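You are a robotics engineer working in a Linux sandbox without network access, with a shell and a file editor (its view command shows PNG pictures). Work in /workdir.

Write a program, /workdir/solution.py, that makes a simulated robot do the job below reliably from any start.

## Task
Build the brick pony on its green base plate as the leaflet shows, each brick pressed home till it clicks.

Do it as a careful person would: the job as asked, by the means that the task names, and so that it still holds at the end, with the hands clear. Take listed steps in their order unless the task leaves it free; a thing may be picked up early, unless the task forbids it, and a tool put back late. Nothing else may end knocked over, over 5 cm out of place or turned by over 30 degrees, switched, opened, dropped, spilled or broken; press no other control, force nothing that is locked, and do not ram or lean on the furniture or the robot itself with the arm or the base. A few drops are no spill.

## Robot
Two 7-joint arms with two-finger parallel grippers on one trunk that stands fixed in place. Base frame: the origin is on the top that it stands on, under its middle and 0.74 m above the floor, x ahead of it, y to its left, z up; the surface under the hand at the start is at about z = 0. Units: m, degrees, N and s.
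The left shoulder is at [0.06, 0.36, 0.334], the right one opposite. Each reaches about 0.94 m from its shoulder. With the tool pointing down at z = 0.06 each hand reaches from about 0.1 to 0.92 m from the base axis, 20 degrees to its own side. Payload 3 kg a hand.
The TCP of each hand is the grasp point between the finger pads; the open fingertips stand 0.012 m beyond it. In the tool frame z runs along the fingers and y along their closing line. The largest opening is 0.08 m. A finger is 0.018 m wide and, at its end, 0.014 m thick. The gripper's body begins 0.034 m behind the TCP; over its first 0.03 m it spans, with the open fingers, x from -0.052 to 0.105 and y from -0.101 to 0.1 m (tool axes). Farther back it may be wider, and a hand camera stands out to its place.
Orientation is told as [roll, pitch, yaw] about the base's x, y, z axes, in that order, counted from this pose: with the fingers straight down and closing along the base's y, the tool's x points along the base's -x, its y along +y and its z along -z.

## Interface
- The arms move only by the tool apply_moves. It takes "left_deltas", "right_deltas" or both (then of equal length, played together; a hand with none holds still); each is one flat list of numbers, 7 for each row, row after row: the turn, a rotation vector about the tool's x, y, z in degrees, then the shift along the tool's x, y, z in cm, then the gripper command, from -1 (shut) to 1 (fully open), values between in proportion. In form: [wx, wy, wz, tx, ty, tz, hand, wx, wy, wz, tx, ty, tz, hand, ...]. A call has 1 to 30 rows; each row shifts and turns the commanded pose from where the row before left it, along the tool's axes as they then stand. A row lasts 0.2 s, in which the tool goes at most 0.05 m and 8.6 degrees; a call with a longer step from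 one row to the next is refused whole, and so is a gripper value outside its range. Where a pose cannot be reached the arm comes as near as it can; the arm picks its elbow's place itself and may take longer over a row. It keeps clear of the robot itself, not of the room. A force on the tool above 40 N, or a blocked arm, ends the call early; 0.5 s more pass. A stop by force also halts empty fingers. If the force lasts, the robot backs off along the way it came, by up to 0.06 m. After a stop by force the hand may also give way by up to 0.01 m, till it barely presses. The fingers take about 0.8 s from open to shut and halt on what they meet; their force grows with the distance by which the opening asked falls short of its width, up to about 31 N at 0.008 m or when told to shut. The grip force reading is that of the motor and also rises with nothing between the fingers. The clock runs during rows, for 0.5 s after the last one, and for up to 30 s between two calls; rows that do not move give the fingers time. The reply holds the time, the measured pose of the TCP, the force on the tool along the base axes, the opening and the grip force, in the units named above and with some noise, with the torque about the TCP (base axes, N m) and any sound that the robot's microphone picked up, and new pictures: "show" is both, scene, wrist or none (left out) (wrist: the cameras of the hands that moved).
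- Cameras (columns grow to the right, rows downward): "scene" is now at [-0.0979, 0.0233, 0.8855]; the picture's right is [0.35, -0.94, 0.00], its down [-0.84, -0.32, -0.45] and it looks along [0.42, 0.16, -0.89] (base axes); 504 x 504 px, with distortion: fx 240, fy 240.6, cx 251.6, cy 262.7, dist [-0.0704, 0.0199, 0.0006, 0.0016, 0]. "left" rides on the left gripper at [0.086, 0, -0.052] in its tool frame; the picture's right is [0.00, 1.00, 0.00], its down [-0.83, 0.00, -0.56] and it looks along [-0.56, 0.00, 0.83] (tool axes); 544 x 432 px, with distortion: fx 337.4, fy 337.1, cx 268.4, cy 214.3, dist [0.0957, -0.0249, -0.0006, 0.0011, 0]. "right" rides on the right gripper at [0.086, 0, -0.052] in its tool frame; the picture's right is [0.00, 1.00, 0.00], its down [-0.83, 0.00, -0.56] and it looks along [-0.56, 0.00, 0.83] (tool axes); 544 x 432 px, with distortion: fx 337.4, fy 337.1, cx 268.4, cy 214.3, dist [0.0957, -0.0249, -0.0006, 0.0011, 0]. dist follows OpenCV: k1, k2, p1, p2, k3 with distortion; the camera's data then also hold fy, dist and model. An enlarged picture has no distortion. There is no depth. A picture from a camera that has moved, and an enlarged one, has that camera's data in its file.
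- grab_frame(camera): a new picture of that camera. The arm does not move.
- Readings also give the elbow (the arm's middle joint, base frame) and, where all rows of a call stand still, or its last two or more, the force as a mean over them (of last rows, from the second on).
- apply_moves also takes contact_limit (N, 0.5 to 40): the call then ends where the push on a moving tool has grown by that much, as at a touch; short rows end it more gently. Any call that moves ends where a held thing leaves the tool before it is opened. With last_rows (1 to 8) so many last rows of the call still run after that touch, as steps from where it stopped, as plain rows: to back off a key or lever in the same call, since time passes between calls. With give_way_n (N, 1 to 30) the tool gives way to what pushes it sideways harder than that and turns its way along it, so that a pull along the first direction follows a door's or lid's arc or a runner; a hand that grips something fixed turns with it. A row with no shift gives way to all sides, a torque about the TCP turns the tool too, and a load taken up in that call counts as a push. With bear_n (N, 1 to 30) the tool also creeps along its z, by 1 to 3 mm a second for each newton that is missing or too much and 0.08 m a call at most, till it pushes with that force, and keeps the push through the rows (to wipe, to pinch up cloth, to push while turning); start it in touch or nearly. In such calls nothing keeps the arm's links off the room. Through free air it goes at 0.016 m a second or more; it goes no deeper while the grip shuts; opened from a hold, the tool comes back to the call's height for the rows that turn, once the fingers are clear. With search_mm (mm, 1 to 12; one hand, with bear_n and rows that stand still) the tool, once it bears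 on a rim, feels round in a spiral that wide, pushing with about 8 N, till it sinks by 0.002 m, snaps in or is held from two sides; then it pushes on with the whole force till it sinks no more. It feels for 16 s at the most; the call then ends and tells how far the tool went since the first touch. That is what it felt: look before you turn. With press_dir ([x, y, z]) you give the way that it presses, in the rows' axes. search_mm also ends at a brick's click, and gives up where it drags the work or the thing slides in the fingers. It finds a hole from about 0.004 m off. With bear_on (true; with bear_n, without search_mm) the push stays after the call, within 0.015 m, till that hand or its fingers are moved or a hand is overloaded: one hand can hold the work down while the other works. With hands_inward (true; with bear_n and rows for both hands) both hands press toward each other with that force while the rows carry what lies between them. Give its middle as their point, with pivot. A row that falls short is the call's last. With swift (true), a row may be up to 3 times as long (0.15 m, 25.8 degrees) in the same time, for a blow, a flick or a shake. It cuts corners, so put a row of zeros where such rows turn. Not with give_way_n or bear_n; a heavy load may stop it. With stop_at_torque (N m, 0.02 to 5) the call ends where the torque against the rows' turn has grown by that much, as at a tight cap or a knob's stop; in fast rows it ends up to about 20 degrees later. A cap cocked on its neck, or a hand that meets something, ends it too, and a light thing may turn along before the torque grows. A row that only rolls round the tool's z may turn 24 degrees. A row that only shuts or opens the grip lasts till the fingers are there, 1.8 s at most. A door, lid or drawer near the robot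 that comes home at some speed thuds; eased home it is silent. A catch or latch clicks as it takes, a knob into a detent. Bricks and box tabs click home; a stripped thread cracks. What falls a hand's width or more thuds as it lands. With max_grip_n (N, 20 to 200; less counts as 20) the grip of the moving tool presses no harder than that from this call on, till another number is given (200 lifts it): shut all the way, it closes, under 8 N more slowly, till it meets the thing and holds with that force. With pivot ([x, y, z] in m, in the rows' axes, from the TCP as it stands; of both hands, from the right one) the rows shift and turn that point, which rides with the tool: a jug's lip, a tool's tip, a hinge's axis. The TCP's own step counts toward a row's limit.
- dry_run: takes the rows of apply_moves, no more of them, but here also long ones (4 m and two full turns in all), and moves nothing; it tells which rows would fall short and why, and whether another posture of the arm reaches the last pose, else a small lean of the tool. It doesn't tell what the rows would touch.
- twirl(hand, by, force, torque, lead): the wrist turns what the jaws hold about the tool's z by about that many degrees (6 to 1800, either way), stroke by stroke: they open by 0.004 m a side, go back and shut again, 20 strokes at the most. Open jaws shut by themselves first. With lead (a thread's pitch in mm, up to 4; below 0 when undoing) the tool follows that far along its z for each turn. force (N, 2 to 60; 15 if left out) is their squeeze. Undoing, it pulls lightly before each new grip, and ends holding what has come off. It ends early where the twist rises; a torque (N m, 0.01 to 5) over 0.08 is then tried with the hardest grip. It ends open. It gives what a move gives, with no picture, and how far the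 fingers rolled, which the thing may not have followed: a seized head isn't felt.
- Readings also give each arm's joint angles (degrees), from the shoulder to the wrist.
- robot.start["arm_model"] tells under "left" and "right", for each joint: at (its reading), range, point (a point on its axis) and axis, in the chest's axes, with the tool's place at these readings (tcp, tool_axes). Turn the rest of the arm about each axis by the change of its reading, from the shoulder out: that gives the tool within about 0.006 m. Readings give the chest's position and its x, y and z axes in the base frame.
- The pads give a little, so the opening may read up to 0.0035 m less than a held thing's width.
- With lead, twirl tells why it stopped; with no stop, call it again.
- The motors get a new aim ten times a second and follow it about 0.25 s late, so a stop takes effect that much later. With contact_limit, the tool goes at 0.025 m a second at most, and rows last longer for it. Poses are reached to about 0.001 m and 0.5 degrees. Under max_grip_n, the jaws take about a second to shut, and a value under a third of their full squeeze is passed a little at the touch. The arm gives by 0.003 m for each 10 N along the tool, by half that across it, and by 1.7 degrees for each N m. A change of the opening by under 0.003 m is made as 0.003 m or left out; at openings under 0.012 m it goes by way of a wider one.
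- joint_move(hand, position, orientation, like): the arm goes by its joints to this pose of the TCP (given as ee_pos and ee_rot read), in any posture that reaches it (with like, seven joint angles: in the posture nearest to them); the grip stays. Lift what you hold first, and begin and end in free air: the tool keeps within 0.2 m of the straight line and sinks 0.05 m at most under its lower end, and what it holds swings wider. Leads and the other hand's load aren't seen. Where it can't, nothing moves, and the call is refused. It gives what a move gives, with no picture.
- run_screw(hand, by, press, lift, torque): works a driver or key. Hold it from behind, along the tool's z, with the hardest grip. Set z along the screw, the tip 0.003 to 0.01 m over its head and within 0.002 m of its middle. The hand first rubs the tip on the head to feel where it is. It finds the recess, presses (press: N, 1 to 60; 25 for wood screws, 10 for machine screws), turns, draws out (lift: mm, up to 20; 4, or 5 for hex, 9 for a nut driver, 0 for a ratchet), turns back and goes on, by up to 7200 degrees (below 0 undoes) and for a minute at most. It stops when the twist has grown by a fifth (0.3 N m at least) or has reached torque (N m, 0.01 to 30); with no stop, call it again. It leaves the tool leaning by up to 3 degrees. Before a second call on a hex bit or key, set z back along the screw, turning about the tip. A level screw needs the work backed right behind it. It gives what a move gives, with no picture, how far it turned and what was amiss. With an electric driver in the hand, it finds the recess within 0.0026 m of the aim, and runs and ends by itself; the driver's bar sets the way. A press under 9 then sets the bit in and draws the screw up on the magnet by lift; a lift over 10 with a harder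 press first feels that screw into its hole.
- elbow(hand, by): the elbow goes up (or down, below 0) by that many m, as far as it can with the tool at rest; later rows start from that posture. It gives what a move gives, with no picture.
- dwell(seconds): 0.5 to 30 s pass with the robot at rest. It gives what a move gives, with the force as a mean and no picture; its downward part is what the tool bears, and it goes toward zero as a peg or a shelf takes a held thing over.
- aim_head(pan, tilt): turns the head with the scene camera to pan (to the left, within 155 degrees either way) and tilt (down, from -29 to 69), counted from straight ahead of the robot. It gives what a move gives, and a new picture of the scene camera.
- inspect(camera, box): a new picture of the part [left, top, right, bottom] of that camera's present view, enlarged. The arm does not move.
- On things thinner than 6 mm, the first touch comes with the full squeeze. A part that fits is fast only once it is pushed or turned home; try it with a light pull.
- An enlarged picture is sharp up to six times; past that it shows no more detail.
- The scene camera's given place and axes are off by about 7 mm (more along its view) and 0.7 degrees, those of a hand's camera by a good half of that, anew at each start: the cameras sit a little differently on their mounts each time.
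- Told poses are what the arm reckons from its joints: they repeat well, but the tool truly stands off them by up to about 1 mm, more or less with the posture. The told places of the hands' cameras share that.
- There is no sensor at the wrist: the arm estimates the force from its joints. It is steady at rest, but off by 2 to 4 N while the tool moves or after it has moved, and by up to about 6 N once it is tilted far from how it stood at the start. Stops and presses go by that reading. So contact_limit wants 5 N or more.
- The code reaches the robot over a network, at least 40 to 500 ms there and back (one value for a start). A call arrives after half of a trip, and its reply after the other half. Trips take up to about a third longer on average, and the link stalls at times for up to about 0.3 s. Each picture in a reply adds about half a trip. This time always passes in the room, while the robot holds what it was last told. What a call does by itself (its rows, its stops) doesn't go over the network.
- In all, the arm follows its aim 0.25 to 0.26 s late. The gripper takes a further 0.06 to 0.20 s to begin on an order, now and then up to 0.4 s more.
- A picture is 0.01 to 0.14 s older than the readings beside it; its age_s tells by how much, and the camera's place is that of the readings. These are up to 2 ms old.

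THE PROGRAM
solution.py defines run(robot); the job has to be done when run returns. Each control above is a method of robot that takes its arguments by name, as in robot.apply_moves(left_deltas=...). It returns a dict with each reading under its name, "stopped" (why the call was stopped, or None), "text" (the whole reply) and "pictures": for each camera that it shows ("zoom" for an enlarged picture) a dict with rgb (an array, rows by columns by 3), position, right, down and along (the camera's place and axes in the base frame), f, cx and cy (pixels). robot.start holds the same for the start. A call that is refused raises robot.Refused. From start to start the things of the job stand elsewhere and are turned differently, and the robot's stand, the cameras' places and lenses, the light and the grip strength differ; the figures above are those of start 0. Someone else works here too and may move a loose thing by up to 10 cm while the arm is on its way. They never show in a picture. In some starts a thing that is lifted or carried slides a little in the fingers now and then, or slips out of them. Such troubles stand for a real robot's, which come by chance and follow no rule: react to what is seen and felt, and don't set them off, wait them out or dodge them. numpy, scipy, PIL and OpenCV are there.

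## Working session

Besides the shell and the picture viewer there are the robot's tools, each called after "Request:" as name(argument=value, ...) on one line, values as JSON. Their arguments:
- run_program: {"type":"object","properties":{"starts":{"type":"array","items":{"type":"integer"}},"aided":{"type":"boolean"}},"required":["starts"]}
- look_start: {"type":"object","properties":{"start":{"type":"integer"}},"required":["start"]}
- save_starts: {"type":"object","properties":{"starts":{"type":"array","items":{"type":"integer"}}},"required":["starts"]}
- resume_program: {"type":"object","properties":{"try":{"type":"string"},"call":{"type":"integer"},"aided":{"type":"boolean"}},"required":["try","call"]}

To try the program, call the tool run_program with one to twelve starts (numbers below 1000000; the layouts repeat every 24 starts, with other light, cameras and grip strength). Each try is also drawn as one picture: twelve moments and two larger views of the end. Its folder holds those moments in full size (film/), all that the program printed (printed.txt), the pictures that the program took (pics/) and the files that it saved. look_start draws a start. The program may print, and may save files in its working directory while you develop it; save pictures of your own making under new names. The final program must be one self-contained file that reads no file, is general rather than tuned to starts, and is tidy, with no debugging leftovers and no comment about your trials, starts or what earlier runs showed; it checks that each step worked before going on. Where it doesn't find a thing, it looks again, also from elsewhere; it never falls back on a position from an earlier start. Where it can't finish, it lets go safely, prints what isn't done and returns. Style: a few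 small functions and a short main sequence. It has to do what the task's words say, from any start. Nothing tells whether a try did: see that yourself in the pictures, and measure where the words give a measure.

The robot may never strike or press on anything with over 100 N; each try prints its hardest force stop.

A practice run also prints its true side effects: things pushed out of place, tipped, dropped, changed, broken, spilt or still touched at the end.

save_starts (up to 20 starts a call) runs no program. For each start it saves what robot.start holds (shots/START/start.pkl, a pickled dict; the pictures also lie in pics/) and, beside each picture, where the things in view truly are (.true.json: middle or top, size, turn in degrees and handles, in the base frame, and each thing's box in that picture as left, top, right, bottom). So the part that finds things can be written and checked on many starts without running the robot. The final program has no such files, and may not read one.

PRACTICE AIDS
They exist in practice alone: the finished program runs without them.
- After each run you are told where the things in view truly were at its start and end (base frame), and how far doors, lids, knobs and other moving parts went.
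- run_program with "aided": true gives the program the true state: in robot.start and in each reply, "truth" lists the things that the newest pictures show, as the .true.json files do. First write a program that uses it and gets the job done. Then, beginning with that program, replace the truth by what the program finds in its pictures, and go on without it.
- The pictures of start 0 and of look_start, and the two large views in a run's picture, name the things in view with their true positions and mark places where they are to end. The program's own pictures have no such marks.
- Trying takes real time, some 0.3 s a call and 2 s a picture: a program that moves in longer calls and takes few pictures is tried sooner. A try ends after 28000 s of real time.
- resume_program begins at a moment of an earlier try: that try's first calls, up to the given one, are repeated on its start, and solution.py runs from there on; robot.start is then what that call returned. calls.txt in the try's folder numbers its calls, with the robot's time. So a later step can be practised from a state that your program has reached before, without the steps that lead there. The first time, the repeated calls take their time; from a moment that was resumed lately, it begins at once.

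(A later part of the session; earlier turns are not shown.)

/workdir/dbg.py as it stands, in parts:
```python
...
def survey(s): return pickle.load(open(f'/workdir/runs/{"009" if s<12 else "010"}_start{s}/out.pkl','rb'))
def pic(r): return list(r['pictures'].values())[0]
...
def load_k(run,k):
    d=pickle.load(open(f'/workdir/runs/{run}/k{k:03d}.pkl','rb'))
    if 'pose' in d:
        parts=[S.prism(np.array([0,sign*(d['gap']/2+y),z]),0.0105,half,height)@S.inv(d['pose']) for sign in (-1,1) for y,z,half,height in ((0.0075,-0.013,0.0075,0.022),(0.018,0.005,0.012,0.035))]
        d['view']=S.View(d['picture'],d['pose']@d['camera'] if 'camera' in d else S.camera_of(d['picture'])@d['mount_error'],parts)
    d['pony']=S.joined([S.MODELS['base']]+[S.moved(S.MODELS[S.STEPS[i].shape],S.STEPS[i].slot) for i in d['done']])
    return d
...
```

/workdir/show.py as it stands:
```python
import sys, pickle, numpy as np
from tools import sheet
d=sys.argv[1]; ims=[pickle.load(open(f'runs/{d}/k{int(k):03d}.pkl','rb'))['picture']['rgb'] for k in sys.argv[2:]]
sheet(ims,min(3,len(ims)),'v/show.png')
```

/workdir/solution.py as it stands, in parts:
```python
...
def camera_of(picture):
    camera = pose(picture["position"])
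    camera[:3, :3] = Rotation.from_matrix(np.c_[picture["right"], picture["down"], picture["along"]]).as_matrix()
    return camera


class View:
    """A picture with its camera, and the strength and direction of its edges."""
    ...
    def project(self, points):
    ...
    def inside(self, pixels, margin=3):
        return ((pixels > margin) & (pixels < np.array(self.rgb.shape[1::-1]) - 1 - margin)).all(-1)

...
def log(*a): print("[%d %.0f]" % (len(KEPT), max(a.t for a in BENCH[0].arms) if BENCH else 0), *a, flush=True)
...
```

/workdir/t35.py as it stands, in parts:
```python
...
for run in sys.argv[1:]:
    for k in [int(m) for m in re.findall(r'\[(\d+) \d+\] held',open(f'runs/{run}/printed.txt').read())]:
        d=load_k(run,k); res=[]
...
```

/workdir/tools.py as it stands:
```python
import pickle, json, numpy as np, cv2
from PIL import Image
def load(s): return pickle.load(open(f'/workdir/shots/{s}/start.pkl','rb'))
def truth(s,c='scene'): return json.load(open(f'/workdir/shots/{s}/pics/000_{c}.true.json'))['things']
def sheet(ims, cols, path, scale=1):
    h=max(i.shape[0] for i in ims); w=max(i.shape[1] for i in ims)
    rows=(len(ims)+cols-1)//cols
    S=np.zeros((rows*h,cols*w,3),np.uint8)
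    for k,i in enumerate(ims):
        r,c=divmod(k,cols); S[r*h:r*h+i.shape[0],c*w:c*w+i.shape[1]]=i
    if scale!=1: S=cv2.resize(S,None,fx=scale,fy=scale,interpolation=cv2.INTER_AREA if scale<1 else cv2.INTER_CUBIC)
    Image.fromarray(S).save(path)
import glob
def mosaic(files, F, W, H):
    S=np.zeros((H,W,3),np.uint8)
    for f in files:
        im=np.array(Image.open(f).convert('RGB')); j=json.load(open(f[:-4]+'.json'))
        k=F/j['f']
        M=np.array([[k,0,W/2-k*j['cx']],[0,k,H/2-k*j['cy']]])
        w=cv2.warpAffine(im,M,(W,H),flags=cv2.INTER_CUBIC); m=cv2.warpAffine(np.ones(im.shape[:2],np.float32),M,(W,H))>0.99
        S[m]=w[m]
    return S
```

```bash
cd /workdir && cat p_vision.py p_find.py p_leaf.py
```

```text
import contextlib
import copy
import itertools
import re
from collections import Counter, defaultdict, namedtuple
from dataclasses import dataclass, replace

import cv2
import numpy as np
from scipy.spatial import cKDTree
from scipy.spatial.transform import Rotation

PITCH, BRICK, FLAT = 0.016, 0.0192, 0.0064
STUD_H, STUD_R, HOLE_R, PLAY, LIP, RIM = 0.0041, 0.00466, 0.00285, 0.0002, 0.0068, 0.0032

Shape = namedtuple("Shape", "form nx ny height")
# Points along edges, with the normal of the surface where that is round, and the solids that hide edges.
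Model = namedtuple("Model", "points tangents normals solids")


def pose(position=(0, 0, 0), yaw=0.0, pitch=0.0, roll=0.0):
    T = np.eye(4)
    T[:3, :3] = Rotation.from_euler("xyz", [roll, pitch, yaw], degrees=True).as_matrix()
    T[:3, 3] = position
    return T


def nudge(step):
    """The pose of a shift (m) and a rotation vector (rad)."""
    T = pose(step[:3])
    T[:3, :3] = Rotation.from_rotvec(step[3:]).as_matrix()
    return T


def twist(T):
    return np.r_[T[:3, 3], Rotation.from_matrix(T[:3, :3]).as_rotvec()]


def apply(T, points):
    return np.asarray(points) @ T[:3, :3].T + T[:3, 3]


def yaw_of(T):
    return np.degrees(np.arctan2(T[1, 0], T[0, 0]))


inv, norm = np.linalg.inv, np.linalg.norm


def circle(centre, radius, count):
    a = (np.arange(count) + 0.5) * 2 * np.pi / count
    out = np.c_[np.cos(a), np.sin(a), 0 * a]
    return np.asarray(centre) + radius * out, np.cross([0, 0, 1], out), 0 * out


def segment(a, b, spacing=0.002, normal=(0, 0, 0)):
    a, b = np.asarray(a, float), np.asarray(b, float)
    count = max(1, int(norm(b - a) / spacing))
    along = (np.arange(count)[:, None] + 1) / (count + 1)
    return a + along * (b - a), np.tile((b - a) / norm(b - a), (count, 1)), np.tile(normal, (count, 1))


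def prism(centre, hx, hy, height, round_=False):
    """An upright convex solid as 18 planes (normal, offset); inside is where all are negative."""
    a = np.arange(16) * np.pi / 8
    normals = np.r_[np.c_[np.cos(a), np.sin(a), 0 * a], [[0, 0, 1], [0, 0, -1]]]
    reach = np.full(16, hx) if round_ else hx * abs(np.cos(a)) + hy * abs(np.sin(a))
    return np.c_[normals, -np.r_[reach, height, 0] - normals @ centre]


def studs(shape):
    columns = {"tile": 0, "slope": 1}.get(shape.form, shape.nx)
    return [np.array([(i - (shape.nx - 1) / 2) * PITCH, (j - (shape.ny - 1) / 2) * PITCH, shape.height])
            for i in range(columns) for j in range(shape.ny)]


def model_of(edges, solids=np.zeros((0, 18, 4))):
    return Model(*(np.concatenate(part) for part in zip(*edges)), np.array(solids))


def polygon(corners, spacing=0.002):
    return [segment(a, b, spacing) for a, b in zip(corners, corners[1:] + corners[:1])]


def shape_model(shape):
    hx, hy, h = shape.nx * PITCH / 2 - PLAY, shape.ny * PITCH / 2 - PLAY, shape.height
    solids = [prism(np.zeros(3), hx, hy, h)]
    if shape.form == "round":
        edges = [circle((0, 0, z), hx - 0.00025, 24 * shape.nx) for z in (0, h)]
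        solids = [prism(np.zeros(3), hx - 0.0004, hy, h, True)]
    else:
        side = [(-hx, 0), (hx, 0), (hx, h), (-hx, h)]
        if shape.form == "slope":
            side[2:3] = [(hx, LIP), (0, h)]
            solids[0][2] = np.array([h - LIP, 0, hx, -hx * h]) / np.hypot(h - LIP, hx)
        edges = [segment((x, -hy, z), (x, hy, z)) for x, z in side]
        edges += [edge for y in (-hy, hy) for edge in polygon([(x, y, z) for x, z in side])]
    for foot in studs(shape):
        edges += [circle(foot + [0, 0, STUD_H], radius, 12) for radius in (STUD_R, HOLE_R)]
        solids.append(prism(foot, STUD_R, STUD_R, STUD_H, True))
    return model_of(edges, solids)


def underside(shape):
    """The edges of the walls and tubes in a piece's open bottom."""
    hx, hy = shape.nx * PITCH / 2 - RIM, shape.ny * PITCH / 2 - RIM
    walls = polygon([(-hx, -hy, 0), (hx, -hy, 0), (hx, hy, 0), (-hx, hy, 0)])
    tubes = [circle(((i - shape.nx / 2) * PITCH, 0, 0), radius, 16) for i in range(1, shape.nx) for radius in (0.0048, 0.0065)]
    return model_of(tubes + ([circle((0, 0, 0), hx, 16 * shape.nx)] if shape.form == "round" else walls))


def flanks(shape):
    """Lines up the round sides of a piece and its studs; each shows where the line of sight grazes it."""
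    cylinders = [(foot, STUD_R, STUD_H) for foot in studs(shape)]
    cylinders += [(0, shape.nx * PITCH / 2 - 0.00045, shape.height)] * (shape.form == "round")
    return [model_of([segment(foot + radius * out, foot + radius * out + [0, 0, height], 0.0015, out)
                      for out in circle((0, 0, 0), 1, 24)[0]]) for foot, radius, height in cylinders]


def part_of(model, keep):
    return Model(*(values[keep] for values in model[:3]), model.solids)


def moved(model, T):
    return Model(apply(T, model.points), model.tangents @ T[:3, :3].T, model.normals @ T[:3, :3].T, model.solids @ inv(T))


def joined(models):
    return Model(*(np.concatenate(part) for part in zip(*models)))


def in_sight(points, eye, solids):
    """Which of the points no solid hides from the eye."""
    seen = np.ones(len(points), bool)
    points = np.c_[points, np.ones(len(points))]
    for planes in solids:
        start, end = points @ planes.T + 0.0002, planes @ np.r_[eye, 1] + 0.0002
        cut = start / (start - end + 1e-12)
        enter, leave = np.where(start > end, cut, 0).max(1), np.where(start < end, cut, 1).min(1)
        seen &= enter >= leave
    return seen


def camera_of(picture):
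    camera = pose(picture["position"])
    camera[:3, :3] = Rotation.from_matrix(np.c_[picture["right"], picture["down"], picture["along"]]).as_matrix()
    return camera


class View:
    """A picture with its camera, and the strength and direction of its edges."""

    def __init__(self, picture, camera, blockers=()):
        self.camera, self.rgb, self.blockers = camera, picture["rgb"], list(blockers)
        self.K = np.array([[picture["f"], 0, picture["cx"]], [0, picture.get("fy", picture["f"]), picture["cy"]], [0, 0, 1]])
        self.dist = np.array(picture.get("dist", np.zeros(5)), float)
        self.smooth = cv2.GaussianBlur(self.rgb.astype(np.float32), (0, 0), 0.7) + 12
        gx, gy = (cv2.Scharr(np.log(self.smooth), cv2.CV_32F, *axis) / 32 for axis in ((1, 0), (0, 1)))
        xx, yy, xy = (gx * gx).sum(2), (gy * gy).sum(2), (gx * gy).sum(2)
        self.grain = 2.5 * np.sqrt(np.percentile(xx + yy, 40))
        self.field = np.dstack([xx - yy, 2 * xy]) / (xx + yy + self.grain ** 2)[..., None]

    def project(self, points):
        x, y, z = np.moveaxis(apply(inv(self.camera), points), -1, 0)
        x, y = (np.clip(c / np.maximum(z, 1e-3), -1.3, 1.3) for c in (x, y))
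        k1, k2, p1, p2, k3 = self.dist
        r = x * x + y * y
        gain = 1 + r * (k1 + r * (k2 + r * k3))
        bent = np.stack([x * gain + 2 * p1 * x * y + p2 * (r + 2 * x * x), y * gain + 2 * p2 * x * y + p1 * (r + 2 * y * y)], -1)
        return bent * np.diag(self.K)[:2] + self.K[:2, 2]

    def back(self, pixels, z):
        """Where the rays through these pixels meet the level z."""
        flat = cv2.undistortPoints(np.array(pixels, float).reshape(-1, 1, 2), self.K, self.dist)[:, 0]
        rays = np.c_[flat, np.ones(len(flat))] @ self.camera[:3, :3].T
        return self.camera[:3, 3] + rays * (z - self.camera[2, 3]) / rays[:, 2:]

    def inside(self, pixels, margin=3):
        return ((pixels > margin) & (pixels < np.array(self.rgb.shape[1::-1]) - 1 - margin)).all(-1)

    def edges(self, model, T):
        """The pixels of a model's edge points and the edges' normals there."""
        at = self.project(apply(T, model.points))
        along = self.project(apply(T, model.points + 1e-4 * model.tangents)) - at
        return at, along[:, ::-1] * [1, -1] / (norm(along, axis=1, keepdims=True) + 1e-12)

    def scale(self, point):
        """Pixels for each metre at that point."""
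        return self.K[0, 0] / norm(point - self.camera[:3, 3])


def evidence(field, at, normals):
    """From -1 to 1: how well the picture shows an edge with that normal at each pixel."""
    nx, ny = normals.T
    return (sample(field, at) * np.c_[nx * nx - ny * ny, 2 * nx * ny]).sum(-1) if len(nx) else np.zeros(at.shape[:-1])


def sample(image, pixels):
    pixels = np.asarray(pixels, np.float32)
    flat = pixels.reshape(-1, pixels.shape[-2], 2)
    values = cv2.remap(image, flat, None, cv2.INTER_LINEAR, borderMode=cv2.BORDER_REPLICATE)
    return values.reshape(pixels.shape[:-1] + image.shape[2:])


def visible(view, model, T, blockers=()):
    """The part of a model's edges that the view can show, each spot once. Blockers are solids in the base frame."""
    eye = apply(inv(T), view.camera[:3, 3])
    keep = abs((model.normals * (eye - model.points)).sum(1)) < 0.13 * norm(np.cross(model.tangents, eye - model.points), axis=1)
    keep[keep] = view.inside(view.project(apply(T, model.points[keep])))
    solids = list(model.solids) + [planes @ T for planes in [*blockers, *view.blockers]]
    keep[keep] = in_sight((model.points + 0.0006 * model.normals)[keep], eye, solids)
    rays = (model.points[keep] - eye) / norm(model.points[keep] - eye, axis=1, keepdims=True)
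    doubled = cKDTree(rays).query_pairs(0.0008 / norm(eye), output_type="ndarray")[:, 1]
    return part_of(model, np.delete(np.flatnonzero(keep), doubled))


def nearest_edges(view, at, normals, reach):
    """The distance to the likeliest edge along each normal, and a weight for it."""
    steps = np.arange(-np.ceil(reach) - 1, np.ceil(reach) + 1.1, 0.5)
    profile = sample(view.smooth, at[:, None] + steps[:, None] * normals[:, None])
    profile /= profile.mean(1, keepdims=True)
    slope = norm(profile[:, 2:] - profile[:, :-2], axis=2)
    before, peak, after = slope[:, :-2], slope[:, 1:-1], slope[:, 2:]
    strength = peak / (peak + 2 * view.grain) * (peak >= before) * (peak > after) * (peak > 0.7 * view.grain)
    best = np.arange(len(at)), (strength * np.exp(-(steps[2:-2] / reach) ** 2)).argmax(1)
    vertex = 0.25 * (after - before) / np.maximum(2 * peak - before - after, 1e-9)
    return steps[2:-2][best[1]] + np.clip(vertex[best], -0.5, 0.5), strength[best]


# How far a guess of a pose may be off: along its x, y and z, and about them.
ON_TABLE = np.array([1, 1, 1e-7, 1e-7, 1e-7, 10])
NEARLY_FLAT = np.array([1, 1, 0.002, 0.01, 0.01, 10])


def fit(view, model, T, slack=ON_TABLE, reach=(4, 3, 2, 2, 1.5, 1.5)):
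    """Refine the pose T of a model's visible edges. Slack is how far each of its six numbers may be off."""
    change = np.zeros(6)
    for pixels in reach if len(model.points) > 5 else ():
        at, normals = view.edges(model, T @ nudge(change))
        miss, weight = nearest_edges(view, at, normals, pixels)
        J = np.stack([((view.project(apply(T @ nudge(change + 1e-5 * e), model.points)) - at) * normals).sum(1) / 1e-5
                      for e in np.eye(6)], 1)
        step = np.zeros(6)
        for softness in (1, 0.5, 0.35):
            w = weight / (1 + ((miss - J @ step) / (softness * pixels)) ** 2) ** 2
            step = np.linalg.solve(J.T * w @ J + np.diag(1 / slack ** 2), J.T * w @ miss - change / slack ** 2)
        change += step
    return T @ nudge(change)


def support(view, model, T):
    """The evidence for each of a model's visible edge points."""
    return evidence(view.field, *view.edges(model, T))


def search(view, model, T, radius, turns=(0,), blockers=(), step=0.001):
    """The best pose among level shifts and turns of T."""
    line = np.arange(-round(radius / step), round(radius / step) + 1) * step
    grid = np.array([shift for shift in itertools.product(line, line) if norm(shift) <= radius + 1e-9])
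    field = cv2.GaussianBlur(view.field, (0, 0), max(0.5, 0.5 * step * view.scale(T[:3, 3])))
    best = (-np.inf, T)
    for turn in turns:
        turned = T @ pose(yaw=turn)
        seen = visible(view, model, turned, blockers)
        at, normals = view.edges(seen, turned)
        points = apply(turned, seen.points)
        drift = np.stack([view.project(points + shift) - at for shift in 1e-3 * np.eye(3)[:2]]) / 1e-3
        scores = (evidence(field, at + np.tensordot(grid, drift, 1), normals) - 0.15).sum(1)
        if scores.max() > best[0]:
            best = (scores.max(), pose(np.r_[grid[scores.argmax()], 0]) @ turned)
    return best[1]


def settle(view, model, T, slack=ON_TABLE, blockers=()):
    """Fit a pose that is right within about a millimetre; gives it with the evidence for its edges."""
    wide = max(2.0, 0.0012 * view.scale(T[:3, 3]))
    seen = visible(view, model, T, blockers)
    T = fit(view, seen, T, slack, np.geomspace(wide, max(1.3, 0.4 * wide), 6))
    return T, support(view, seen, T)


def track(view, model, guesses, radius, turns=(0,), slack=ON_TABLE, blockers=()):
    """Look for a model round each guess, till one fits well; gives the best pose and the share of its edges that show."""
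    best = None, 0
    for T in guesses:
        T = search(view, model, T, radius, turns, blockers, max(0.0007, radius / 16))
        T, votes = settle(view, model, settle(view, model, T, slack, blockers)[0], slack, blockers)
        if len(votes) > 15 and votes.mean() > best[1]:
            best = T, votes.mean()
        if best[1] > 0.75:
            break
    return best


# ---------------------------------------------------------------- finding the pieces

SHAPES = {"2x2": Shape("box", 2, 2, BRICK), "2x3": Shape("box", 3, 2, BRICK), "2x6": Shape("box", 6, 2, BRICK),
          "1x2": Shape("box", 1, 2, BRICK), "slope": Shape("slope", 2, 2, BRICK), "plate": Shape("box", 2, 2, FLAT),
          "tile": Shape("tile", 2, 2, FLAT), "round": Shape("round", 2, 2, BRICK), "peg": Shape("round", 1, 1, BRICK),
          "base": Shape("box", 10, 6, FLAT)}
MODELS = {name: shape_model(shape) for name, shape in SHAPES.items()}
KINDS = {"white": ("2x2", "2x3", "2x6", "1x2", "slope", "peg"), "pink": ("slope", "plate"), "blue": ("2x2",),
         "brown": ("2x2",), "red": ("round",), "orange": ("round",), "yellow": ("tile",)}
# Logarithms of red over green, blue over green and brightness, each against the wood around.
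TINTS = [("wood", 0, 0, 0), ("wood", -0.02, 0.03, -0.55), ("wood", 0.1, -0.12, 0.2), ("white", -0.15, 0.2, 0.2),
         ("white", -0.15, 0.2, -0.25), ("pink", 0.27, 0.4, 0), ("blue", -0.54, 0.8, -0.7), ("brown", 0.12, 0.06, -0.85),
         ("red", 0.82, 0.19, -0.8), ("orange", 0.49, -0.45, -0.5), ("yellow", 0.14, -0.9, -0.35),
         ("yellow", 0.08, -0.48, -0.1),
         ("green", -0.8, -0.1, -0.7), ("green", -0.45, 0.0, -0.3)]


@dataclass(eq=False)
class Found:
    colour: str
    shape: str
    pose: np.ndarray
    score: float
    rest: int = 0


def symmetry(shape):
    """The least turn, in degrees, that leaves a shape as it was."""
    return 360 if shape.form == "slope" else 90 if shape.nx == shape.ny else 180


def rests(name):
    """The ways in which a piece can lie, the upright one first. Each has its turn and lift, its edges and the yaws to try."""
    shape, points = SHAPES[name], MODELS[name].points
    turns = [pose(pitch=pitch) for pitch in (0, 180, -90)] + [pose(roll=90)] * (symmetry(shape) > 90)
    turns += {"slope": [pose(roll=-90), pose(pitch=139.2)], "round": [turns[2] @ pose(yaw=spin) for spin in (22, 45, 68)]}.get(name, [])
    for i, T in enumerate(turns):
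        low, high = apply(T, points).min(0), apply(T, points).max(0)
        T = pose(-np.r_[(low + high)[:2] / 2, low[2]]) @ T if i else T
        period = 360 if i > 1 else 1 if name == "peg" else symmetry(shape)
        yield Rest(T, moved(joined([MODELS[name]] + [underside(shape), *flanks(shape)] * (i > 0)), T), np.arange(0, period, 18 / max(shape.nx, shape.ny)))


Rest = namedtuple("Rest", "pose model yaws")
RESTS = {name: list(rests(name)) for name in SHAPES}


def tint(log):
    red, green, blue = np.moveaxis(log, -1, 0)
    return np.stack([red - green, blue - green, log.mean(-1)], -1)


def colour_map(view):
    """The name of the colour at each pixel."""
    small = cv2.resize(view.rgb, None, fx=0.25, fy=0.25, interpolation=cv2.INTER_AREA)
    red, blue, light = np.moveaxis(tint(np.log(small + 12.0)), -1, 0)
    wood = (red - blue > 0.03) & (abs(red - 0.08) < 0.22) & (blue > -0.6)
    if wood.any():
        wood &= light > np.median(light[wood]) - 0.5
        small[~wood] = np.median(small[wood], 0)
    around = cv2.resize(cv2.medianBlur(small, 35), view.rgb.shape[1::-1])
    seen = tint(np.log(cv2.blur(view.smooth, (3, 3)) / (around + np.float32(12))))
    far = [(((seen - np.float32(known[1:])) * np.float32([1, 1, 0.3])) ** 2).sum(-1) for known in TINTS]
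    return np.array([known[0] for known in TINTS])[np.argmin(far, 0)]


def outline(view, name, T):
    mask = np.zeros(view.rgb.shape[:2], np.uint8)
    hull = cv2.convexHull(view.project(apply(T, MODELS[name].points)).round().astype(np.int32))
    return cv2.fillConvexPoly(mask, hull, 1) > 0


def identify(view, colour, blob, upset):
    """The piece of that colour that best explains a blob of pixels, or None. Kinds that were upset may lie any way up."""
    pixels, best, stressed = np.argwhere(blob)[:, ::-1], None, copy.copy(view)
    stressed.field = view.field * np.where(cv2.dilate(blob.astype(np.uint8), np.ones((7, 7))), 1, 0.5).astype(np.float32)[..., None]
    for name in KINDS[colour]:
        for i, (rest, model, yaws) in enumerate(RESTS[name][:None if (colour, name) in upset else 1]):
            T = pose(view.back(pixels[::7], 0.5 * model.points[:, 2].max()).mean(0) * [1, 1, 0])
            if not 0.25 < len(pixels) / max(1, outline(view, name, T @ rest).sum()) < 2.8:
                continue
            T, votes = settle(view, model, settle(view, model, search(stressed, model, T, 0.009, yaws, step=0.0015))[0])
            shown = outline(view, name, T @ rest)
            whole = view.inside(view.project(apply(T, model.points))).mean()
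            if whole < 0.85 or len(votes) < 25 or votes.mean() < 0.5 or blob[shown].mean() < 0.4:
                continue
            score = (votes - 0.4).sum() * (blob & shown).sum() / (blob | shown).sum()
            if best is None or score > best.score:
                best = Found(colour, name, T @ rest, score, i)
    return best


def blind_parts(view):
    """The pixels at the rim of a picture and those that the fingers cover."""
    height, width = view.rgb.shape[:2]
    pixels = np.stack(np.meshgrid(np.arange(2, width, 4), np.arange(2, height, 4)), -1)
    hidden = ~in_sight(view.back(pixels, 0), view.camera[:3, 3], view.blockers).reshape(pixels.shape[:2])
    blind = cv2.resize(hidden.astype(np.uint8), (width, height), interpolation=cv2.INTER_NEAREST)
    blind[[0, -1]] = blind[:, [0, -1]] = 1
    return cv2.dilate(blind, np.ones((5, 5))) > 0


def blobs(colours, colour, gap=3):
    """The patches of a colour that have bare wood round them."""
    mask = cv2.morphologyEx((colours == colour).astype(np.uint8), cv2.MORPH_OPEN if gap > 3 else cv2.MORPH_CLOSE, np.ones((3, 3)))
    mask = cv2.morphologyEx(mask, cv2.MORPH_CLOSE, np.ones((gap, gap)))
    count, labels, stats, _ = cv2.connectedComponentsWithStats(cv2.morphologyEx(mask, cv2.MORPH_OPEN, np.ones((4, 4))))
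    for blob in (labels == i for i in range(1, count) if stats[i, cv2.CC_STAT_AREA] > 50):
        around = (cv2.dilate(blob.astype(np.uint8), np.ones((25, 25))) > 0) & ~blob
        if np.mean(colours[around] == "wood") > 0.15:
            yield blob


def detect(view, upset):
    """The pieces that lie on the table in this view."""
    colours, blind = colour_map(view), blind_parts(view)
    found = [identify(view, colour, blob, upset) for colour in KINDS for blob in blobs(colours, colour) if not blind[blob].any()]
    return [piece for piece in found if piece]


def plate_guesses(view):
    """For each green patch of about the plate's size, the plate's pose both ways round."""
    for blob in blobs(colour_map(view), "green", 45):
        spread = 1000 * view.back(np.argwhere(blob)[::5, ::-1], FLAT)[:, :2]
        (x, y), (length, breadth), turn = cv2.minAreaRect(spread.astype(np.float32))
        if 135 < max(length, breadth) < 190 and 75 < min(length, breadth) < 125:
            yield [pose((x / 1000, y / 1000, 0), turn + 90 * (breadth > length) + flip) for flip in (0, 180)]


def leaflet_model():
    """The folded card: its foot lies along y, and its page leans back towards x."""
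    half, back, high, deep = 0.2125, 0.157, 0.26, 0.195
    corners = [(0, -half, 0), (0, half, 0), (back, half, high), (back, -half, high)]
    solid = prism(np.array([deep / 2, 0, 0]), deep / 2, half, high)
    solid[8] = np.array([-high, 0, back, 0]) / np.hypot(high, back)
    return model_of(polygon(corners, 0.008), [solid])


def pads_model(gap):
    """The edges of the finger pads that the hand's camera sees."""
    tip, top, near, far = -0.00934, 0.0059, -0.009, 0.0085
    lines = np.array([((near, 0.001, tip), (near, 0.0142, tip)), ((near, 0.0093, tip), (near, 0.0093, top)),
                      ((near, 0.0142, tip), (near, 0.0142, top)), ((near, 0, top), (near, 0.0081, top)),
                      ((near, 0.0081, top), (far, 0.0081, top)), ((far, 0.0081, top), (far, 0, top))]) + [0, gap / 2, 0]
    return model_of([segment(a, b, 0.001) for a, b in (*lines, *lines * [1, -1, 1])])


LEAFLET = leaflet_model()


def find_leaflet(view, known=None):
    """The leaflet's pose: the known one, unless it shows plainly somewhere else."""
    def shown(T):
        return support(view, visible(view, LEAFLET, T), T).sum() / len(LEAFLET.points)

    if known is not None and shown(known) > 0.5:
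        return known
    seeds = [pose((x, y, 0)) for x in (0.39, 0.47, 0.55, 0.63) for y in np.arange(-0.48, 0.5, 0.08)]
    rough = [search(view, LEAFLET, T, 0.058, range(-24, 25, 3), step=0.007) for T in seeds]
    T = max((search(view, LEAFLET, T, 0.008, (-1.5, -0.75, 0, 0.75, 1.5), step=0.002) for T in rough), key=shown)
    return T if known is None or shown(T) > 0.62 else known
```

```bash
cd /workdir && for f in runs/0{19,20,21,22,23}_start*/printed.txt; do grep -H -B3 -A6 "TROUBLE the piece has slipped" $f | cut -c6-220 | grep -v "colours\|elbow"; done | sed 's/printed.txt//' | head -120
```

```text
022_start19/-[46 624] grip 0.0155 [-0.18  0.67 -0.43  0.01  0.2  -0.03] [ 0.16 -1.75 -1.43]
022_start19/-[46 626] set down [318.88  58.19  19.3    0.    28.    58.26] piece [312.94  48.58  15.8   90.     0.   148.26]
022_start19/-[46 634] told ['stopped in row 3 (right hand): the held thing left the tool; the commanded pose is now the measured one']
022_start19/:[46 634] TROUBLE the piece has slipped out of the fingers
022_start19/-[48 642] missing {('white', '1x2'): 1}
022_start19/-[48 642]   found pink slope 0 [ 170.2    86.7    -0.      0.     -0.   -170.17] 44
022_start19/-[49 650]   confirmed [('pink', 'slope', 0, 70)]
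022_start19/-[49 650]   found white 1x2 2 [ 298.2    82.15    7.8  -130.65  -90.      0.  ] 30
022_start19/-[50 656]   confirmed [('white', '1x2', 2, 44)]
022_start19/-[51 662] plate seen [ 298.63 -103.1    -0.4    -0.02    0.22   89.65] 0.9025435806813634 0.9024501843680178
023_start25/-[26 214] set down [ 272.57 -168.46   19.7     0.     56.    -33.95] piece [ 260.   -160.      0.      0.      0.    -48.95]
023_start25/-[26 230] told ['stopped in row 4 (left hand): the held thing left the tool; the commanded pose is now the measured one']
023_start25/:[26 230] TROUBLE the piece has slipped out of the fingers
023_start25/-[28 239] missing {('orange', 'round'): 1}
023_start25/-[28 239]   found orange round 0 [ 234.9  -122.69    0.     -0.     -0.     61.76] 43
023_start25/-[29 247]   confirmed [('orange', 'round', 0, 62)]
023_start25/-[30 252] plate seen [305.67  81.38   0.04   0.05  -0.22  77.76] 0.869825400742551 0.7406916251865896
023_start25/-[30 252] === step 1 orange round

023_start25/-[95 843] set down [340.07 -79.99  18.1    0.    28.    10.01] piece [340.   -80.     0.     0.     0.   100.01]
023_start25/-[95 843] fly right [363.19 -75.91  62.25  -0.    28.    10.01] trials 6 lack 0.0040 True h 0.15 [ 0.   -0.02  0.   -0.01 -0.05  0.05  0.    0.    0.  ]
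023_start25/-[95 846] told ['stopped in row 4 (right hand): the held thing left the tool; the commanded pose is now the measured one']
023_start25/:[95 846] TROUBLE the piece has slipped out of the fingers
023_start25/-[97 853] missing {('white', '1x2'): 1}
023_start25/-solution.py:1018: UserWarning: Gimbal lock detected. Setting third angle to zero since it is not possible to uniquely determine all angles.
023_start25/-  find_pieces(bench, itertools.chain(itertools.islice(close_looks(bench, near * [1, 1, 0], 0.2), 2), far_looks(bench, near, bench.arms)))
023_start25/-[97 853]   found white 1x2 2 [284.18 210.56   7.8    3.39 -90.     0.  ] 36
023_start25/-[98 861]   confirmed [('white', '1x2', 2, 17)]
023_start25/-[100 872] plate seen [307.06  80.61   0.63   0.13   0.09  78.36] 0.8107248148563433 0.5435225541229286

023_start25/-[125 1146] grip 0.0311 [-0.73 -0.34 -0.2  -0.1   0.    0.13] [ 1.54 -0.7  -0.32]
023_start25/-[125 1150] told ['heard: thud', 'stopped in row 9 (right hand): the held thing left the tool; the commanded pose is now the measured one']
023_start25/:[125 1150] TROUBLE the piece has slipped out of the fingers
023_start25/-[127 1157] missing {('white', 'slope'): 1}
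023_start25/-[128 1162] missing {('white', 'slope'): 1}
023_start25/-[128 1162]   found white slope 5 [ 350.41 -106.59   15.47 -180.     40.8   129.49] 77
023_start25/-[129 1172]   confirmed [('white', 'slope', 5, 95)]
023_start25/-[131 1186] plate seen [307.73  79.92   0.73   0.1    0.09  78.12] 0.7978945094664199 0.5176649478320177
023_start25/-[131 1186] === step 16 white slope
023_start29/-[22 206] grip 0.031 [ 0.35 -0.31  0.5   0.1   0.4   0.23] [-0.46 -0.92 -0.08]
023_start29/-[22 210] told ['stopped in row 9 (left hand): the held thing left the tool; the commanded pose is now the measured one']
023_start29/:[22 210] TROUBLE the piece has slipped out of the fingers
023_start29/-[24 218] missing {('brown', '2x2'): 1}
023_start29/-[24 218]   found brown 2x2 1 [ 417.53  185.66   23.3  -180.     -0.   -161.74] 54
023_start29/-[25 225]   confirmed [('brown', '2x2', 1, 63)]
023_start29/-[26 232] plate seen [256.1  -28.33  -0.13  -0.65  -0.14 117.5 ] 0.7829862139592298 0.7831767793583597
023_start29/-[26 232] === step 2 brown 2x2
023_start29/-[27 232] pick brown 2x2 0 right [233.2  180.29  18.    -0.     0.   135.89] hold [ 0.  0. 18.  0.  0.  0.]

023_start29/-[86 838] grip 0.031 [-0.6  -0.55 -0.39  0.06  0.1   0.14] [ 0.25 -0.42 -0.33]
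023_start29/-[86 839] told ['stopped in row 4 (right hand): the held thing left the tool; the commanded pose is now the measured one']
023_start29/:[86 839] TROUBLE the piece has slipped out of the fingers
023_start29/-[88 847] missing {('yellow', 'tile'): 1}
023_start29/-[88 847]   found yellow tile 0 [ 347.98 -478.11   -0.     -0.      0.     57.82] 28
023_start29/-[89 854]   confirmed [('yellow', 'tile', 0, 39)]
023_start29/-[89 863] short [ 0.61 -2.03  2.94  0.26 -0.1   0.14] [ 0.73  1.5  -0.58] [  2.  -5.  58. 143.   5.  55.  -4.]
023_start29/-[92 890] plate seen [256.54 -29.73   0.37  -0.22  -0.03 117.57] 0.6321550029087242 0.5880478121845294
023_start29/-[92 890] === step 11 yellow tile
023_start31/-[16 153] grip 0.031 [ 0.6   0.09  0.1  -0.2   0.1   0.22] [-0.55  1.13 -0.08]
023_start31/-[16 155] set down [259.58 -19.2   18.1    0.     0.   -62.25] piece [261.16 -22.21   0.     0.     0.   -62.25]
023_start31/-[16 159] told ['stopped in row 12 (left hand): the held thing left the tool; the commanded pose is now the measured one']
023_start31/:[16 159] TROUBLE the piece has slipped out of the fingers
023_start31/-[17 162] surplus ('white', 'peg') [334.81 536.58   0.    -0.     0.     0.19] 3
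023_start31/-[18 169] surplus ('white', 'peg') [  97.36 -118.06    0.      0.     -0.     -0.55] 17
023_start31/-[19 178] surplus ('white', 'peg') [211.06 199.63   0.    -0.     0.    -2.26] 24
023_start31/-[21 189] missing {('pink', 'slope'): 1}
023_start31/-[21 189]   found pink slope 0 [282.46 -39.63  -0.    -0.    -0.   -22.07] 61
023_start31/-[22 197]   confirmed [('pink', 'slope', 0, 73)]
```

```bash
cd /workdir && export OMP_NUM_THREADS=1 && grep -h "confirmed\|surplus" runs/02[0-3]_start*/printed.txt | grep peg | cut -c1-150; grep -h "\] loose" runs/023_start*/printed.txt | grep -o "'peg', [0-9]*" | tr '\n' ' '; python show.py 023_start31 18 19 20; cat dbg.py fake.py ed.py
```

```text
[70 958]   confirmed [('white', 'peg', 2, 6)]
[83 1071]   confirmed [('white', 'peg', 2, 3)]
[91 1166]   confirmed [('white', 'peg', 2, 3)]
[58 784]   confirmed [('white', 'peg', 2, 11)]
[62 808]   confirmed [('white', 'peg', 2, 9)]
[67 876]   confirmed [('white', 'peg', 2, 13)]
[85 1071]   confirmed [('white', 'peg', 2, 11)]
[85 1047]   confirmed [('white', 'peg', 2, 10)]
[135 1784]   confirmed [('white', 'peg', 2, 13)]
[140 1857]   confirmed [('white', 'peg', 0, 22)]
[145 1890]   confirmed [('white', 'peg', 2, 13)]
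[149 1962]   confirmed [('white', 'peg', 0, 15)]
[12 97] surplus ('white', 'peg') [336.1  537.81  -0.    -0.     0.     0.34] 2
[13 112] surplus ('white', 'peg') [  97.62 -117.14    0.      0.      0.     -0.63] 6
[14 123] surplus ('white', 'peg') [210.37 199.07   0.    -0.    -0.    -0.72] 14
[17 162] surplus ('white', 'peg') [334.81 536.58   0.    -0.     0.     0.19] 3
[18 169] surplus ('white', 'peg') [  97.36 -118.06    0.      0.     -0.     -0.55] 17
[19 178] surplus ('white', 'peg') [211.06 199.63   0.    -0.     0.    -2.26] 24
[27 280] surplus ('white', 'peg') [334.96 536.5   -0.     0.     0.     0.5 ] 3
[28 298] surplus ('white', 'peg') [  97.5  -118.03    0.      0.     -0.     -1.33] 14
[29 310] surplus ('white', 'peg') [211.05 199.54   0.     0.     0.    -2.77] 24
'peg', 19 'peg', 16 'peg', 18 'peg', 15 'peg', 14 'peg', 13 'peg', 17 'peg', 13 'peg', 11 'peg', 5 'peg', 18 'peg', 16 'peg', 24 'peg', 17 'peg', 3 'peg', 22 'peg', 18 from tools import *
import cv2, numpy as np
def draw(view, items, scale=2, crop=None):
    im=cv2.resize(view.rgb,None,fx=scale,fy=scale,interpolation=cv2.INTER_CUBIC)
    for it in items:
        at=it[0]; col=it[1] if len(it)>1 else (255,0,0)
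        for p in (at+0.5)*scale-0.5:
            if np.abs(p).max()<1e4: cv2.circle(im,(int(p[0]*16),int(p[1]*16)),14,col,-1,cv2.LINE_AA,4)
        if len(it)>2 and len(at): cv2.putText(im,it[2],tuple(int(x) for x in (at.min(0))*scale),0,0.45,(255,255,0),1)
    if crop is not None: im=im[crop[1]*scale:crop[3]*scale,crop[0]*scale:crop[2]*scale]
    return im
def survey(s): return pickle.load(open(f'/workdir/runs/{"009" if s<12 else "010"}_start{s}/out.pkl','rb'))
def pic(r): return list(r['pictures'].values())[0]
import glob, solution as S
def load_k(run,k):
    d=pickle.load(open(f'/workdir/runs/{run}/k{k:03d}.pkl','rb'))
    if 'pose' in d:
        parts=[S.prism(np.array([0,sign*(d['gap']/2+y),z]),0.0105,half,height)@S.inv(d['pose']) for sign in (-1,1) for y,z,half,height in ((0.0075,-0.013,0.0075,0.022),(0.018,0.005,0.012,0.035))]
        d['view']=S.View(d['picture'],d['pose']@d['camera'] if 'camera' in d else S.camera_of(d['picture'])@d['mount_error'],parts)
    d['pony']=S.joined([S.MODELS['base']]+[S.moved(S.MODELS[S.STEPS[i].shape],S.STEPS[i].slot) for i in d['done']])
    return d
def seen_ks(run):
    import re
    return [int(m) for m in re.findall(r'\[(\d+) \d+\] seen',open(f'/workdir/runs/{run}/printed.txt').read())]
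"""A kinematic stand-in for the robot, for checking the planner offline."""
import numpy as np
from tools import load
class Fake:
    class Refused(Exception): pass
    def __init__(s,S,n):
        s.S=S; s.start=load(n); s.state=dict(s.start); s.ch={k:S.Chain(s.start,k) for k in ('left','right')}
    def set(s,k,H,q):
        S=s.S; q=q*[1,1,0.85,1,1,1,1]; q,m=s.ch[k].solve(H[None],q[None]); H=s.ch[k].forward(q)[0][0]
        s.state[k+'_ee_pos']=H[:3,3]; s.state[k+'_ee_rot']=S.Rotation.from_matrix(H[:3,:3]).as_euler('xyz',degrees=True); s.state[k+'_joint angles']=np.degrees(q[0])
    def apply_moves(s,**kw):
        S=s.S; k='left' if 'left_deltas' in kw else 'right'; H=S.pose(s.state[k+'_ee_pos'],*s.state[k+'_ee_rot'][::-1])
        for r in np.reshape(kw[k+'_deltas'],(-1,7)):
            assert np.linalg.norm(r[:3])<8.6 and np.linalg.norm(r[3:6])<5,r
            H=H@S.nudge(np.r_[r[3:6]/100*S.TO_TOOL,np.radians(r[:3])*S.TO_TOOL]); s.set(k,H,np.radians(s.state[k+'_joint angles'])); s.state['t']+=0.2
        s.state[k+'_finger_gap']=(r[6]+1)*0.04; s.state['t']+=0.5
        return dict(s.state)
    def dry_run(s,**kw):
        assert len(list(kw.values())[0])<=210; return {'text':'ok'}
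    def elbow(s,hand,by):
        H=s.S.pose(s.state[hand+'_ee_pos'],*s.state[hand+'_ee_rot'][::-1])
        for _ in range(8): s.set(hand,H,np.radians(s.state[hand+'_joint angles']))
        return dict(s.state)
def edit(path, *pairs):
    s=open(path).read()
    for a,b in zip(pairs[::2],pairs[1::2]):
        assert s.count(a)==1,(path,s.count(a),a[:70])
        s=s.replace(a,b)
    open(path,'w').write(s)
def between(path, start, end, new):
    s=open(path).read(); i=s.index(start); j=s.index(end,i) if end else len(s)
    open(path,'w').write(s[:i]+new+s[j:])
```

View /workdir/v/show.png

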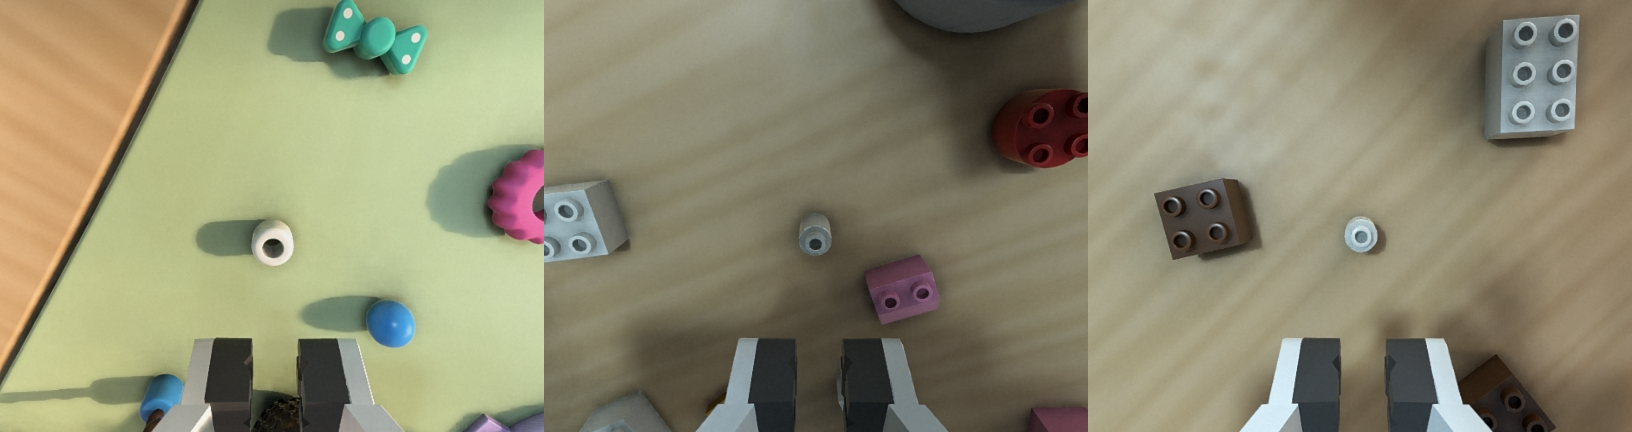

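```bash
cd /workdir && export OMP_NUM_THREADS=1 && cat t27.py && cat > t36.py <<'E'
from dbg import *
import solution as S, itertools
def patch(view,p):
    at=view.project(np.array([p]))[0]
    if not view.inside(at,20): return None
    x,y=at.astype(int); c=np.median(view.smooth[y-15:y+15,x-15:x+15].reshape(-1,3),0); return np.log(c[0]/c[1]),np.log(c[2]/c[1])
def stats(name,views):
    wood=[q for v in views for p in itertools.product((0.2,0.3,0.4),(-0.3,-0.15,0,0.15,0.3),(0,)) for q in [patch(v,p)] if q]
    side=[q for v in views for p in itertools.product((0.25,0.35,0.45),(0.56,0.62),(0,)) for q in [patch(v,p)] if q]
    print(name,'wood',np.percentile(np.array(wood)[:,0],[15,50,85]).round(2),'side',np.percentile(np.array(side)[:,0],[15,50,85]).round(2) if side else None)
for s in range(24):
    o=survey(s); vs=[S.View(pic(r),S.camera_of(pic(r))) for r in o[2:7]]; stats(s,vs)
for s in range(25,33):
    ds=[load_k(f'023_start{s}',k) for k in range(2,12)]; stats(s,[d['view'] for d in ds if d.get('side')=='left'])
E
python t36.py
```

```text
# offline survey on stored survey pictures: pad calibration + plate finding + detection
from dbg import *
import sys,time,json
from fake import Fake
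np.set_printoptions(formatter={'float':lambda x:'%5.0f'%x},linewidth=200)
S.log=lambda *a: None
S.keep=lambda *a:None
ims=[]
for s in map(int,sys.argv[1:]):
    out=survey(s); b=S.Bench(Fake(S,s)); t=time.time(); allv=[]
    for arm,rs in zip(b.arms,(out[2:7],out[7:12])):
        views=[]
        for r in rs:
            p=pic(r); arm.pose=S.camera_of(p)@S.inv(arm.camera); arm.robot.grab_frame=lambda camera:{'pictures':{camera:p},'text':''}
            views.append(arm.look())
        S.calibrate(arm,views); allv+=views
        for v in views: S.note(b,v)
    extra=S.Counter((p.colour,p.shape) for p in b.loose)-S.Counter((q.colour,q.shape) for q in S.STEPS)
    ex=[min((p for p in b.loose if (p.colour,p.shape)==k),key=lambda p:p.score) for k in extra]
    print(s,'plate',b.plate is not None,'missing',list(S.missing(b).elements()),'extra',[(p.colour,p.shape,p.pose[:2,3]*1000,int(p.score)) for p in ex],'minscore',int(min(p.score for p in b.loose)),'%.0fs'%(time.time()-t),flush=True)
    pickle.dump([(p.colour,p.shape,p.pose,p.score) for p in b.loose],open(f'v/loose{s}.pkl','wb'))
0 wood [0.02 0.08 0.15] side [0.08 0.13 0.16]
1 wood [-0.28 -0.    0.01] side [-0.01 -0.    0.  ]
2 wood [-0.05  0.01  0.04] side [-0.2  -0.15 -0.08]
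3 wood [0.04 0.06 0.07] side [0.05 0.06 0.06]
4 wood [0.02 0.02 0.03] side [-0.27 -0.24  0.02]
5 wood [-0.    0.05  0.07] side [-0.23 -0.16 -0.05]
6 wood [-0.12  0.04  0.06] side [0.03 0.04 0.05]
7 wood [0.04 0.05 0.06] side [-0.22 -0.19  0.06]
8 wood [-0.54  0.01  0.04] side [0.   0.01 0.02]
9 wood [0.03 0.04 0.05] side [-0.26 -0.24  0.03]
10 wood [0.   0.03 0.04] side [-0.22  0.03  0.04]
11 wood [-0.01  0.14  0.15] side [-0.12  0.14  0.15]
12 wood [-0.07  0.04  0.07] side [0.01 0.04 0.05]
13 wood [0.06 0.07 0.09] side [-0.19 -0.18 -0.05]
14 wood [0.02 0.15 0.19] side [-0.17 -0.06 -0.01]
15 wood [0.03 0.05 0.08] side [-0.25 -0.17  0.01]
16 wood [-0.02  0.01  0.03] side [-0.28 -0.24  0.02]
17 wood [-0.04 -0.03 -0.01] side [-0.34 -0.28 -0.06]
18 wood [0.02 0.04 0.05] side [-0.29 -0.23  0.04]
19 wood [-0.02 -0.    0.  ] side [-0.28 -0.27 -0.26]
20 wood [-0.06  0.07  0.08] side [-0.25 -0.19 -0.16]
21 wood [-0.06 -0.04 -0.02] side [-0.3  -0.04 -0.03]
22 wood [-0.02  0.01  0.03] side [-0.24  0.01  0.02]
23 wood [0.01 0.03 0.04] side [0.03 0.04 0.04]
25 wood [-0.01  0.04  0.16] side [0.03 0.03 0.05]
26 wood [0.02 0.04 0.04] side [-0.25 -0.07 -0.03]
27 wood [0.06 0.08 0.09] side [0.11 0.13 0.17]
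28 wood [0.04 0.05 0.06] side [-0.22 -0.19  0.03]
29 wood [-0.44  0.05  0.06] side [-0.22 -0.16  0.01]
30 wood [-0.11  0.13  0.17] side [0.12 0.15 0.17]
31 wood [0.02 0.04 0.12] side [-0.12 -0.04  0.14]
32 wood [-0.5   0.02  0.02] side [0.01 0.02 0.03]
```

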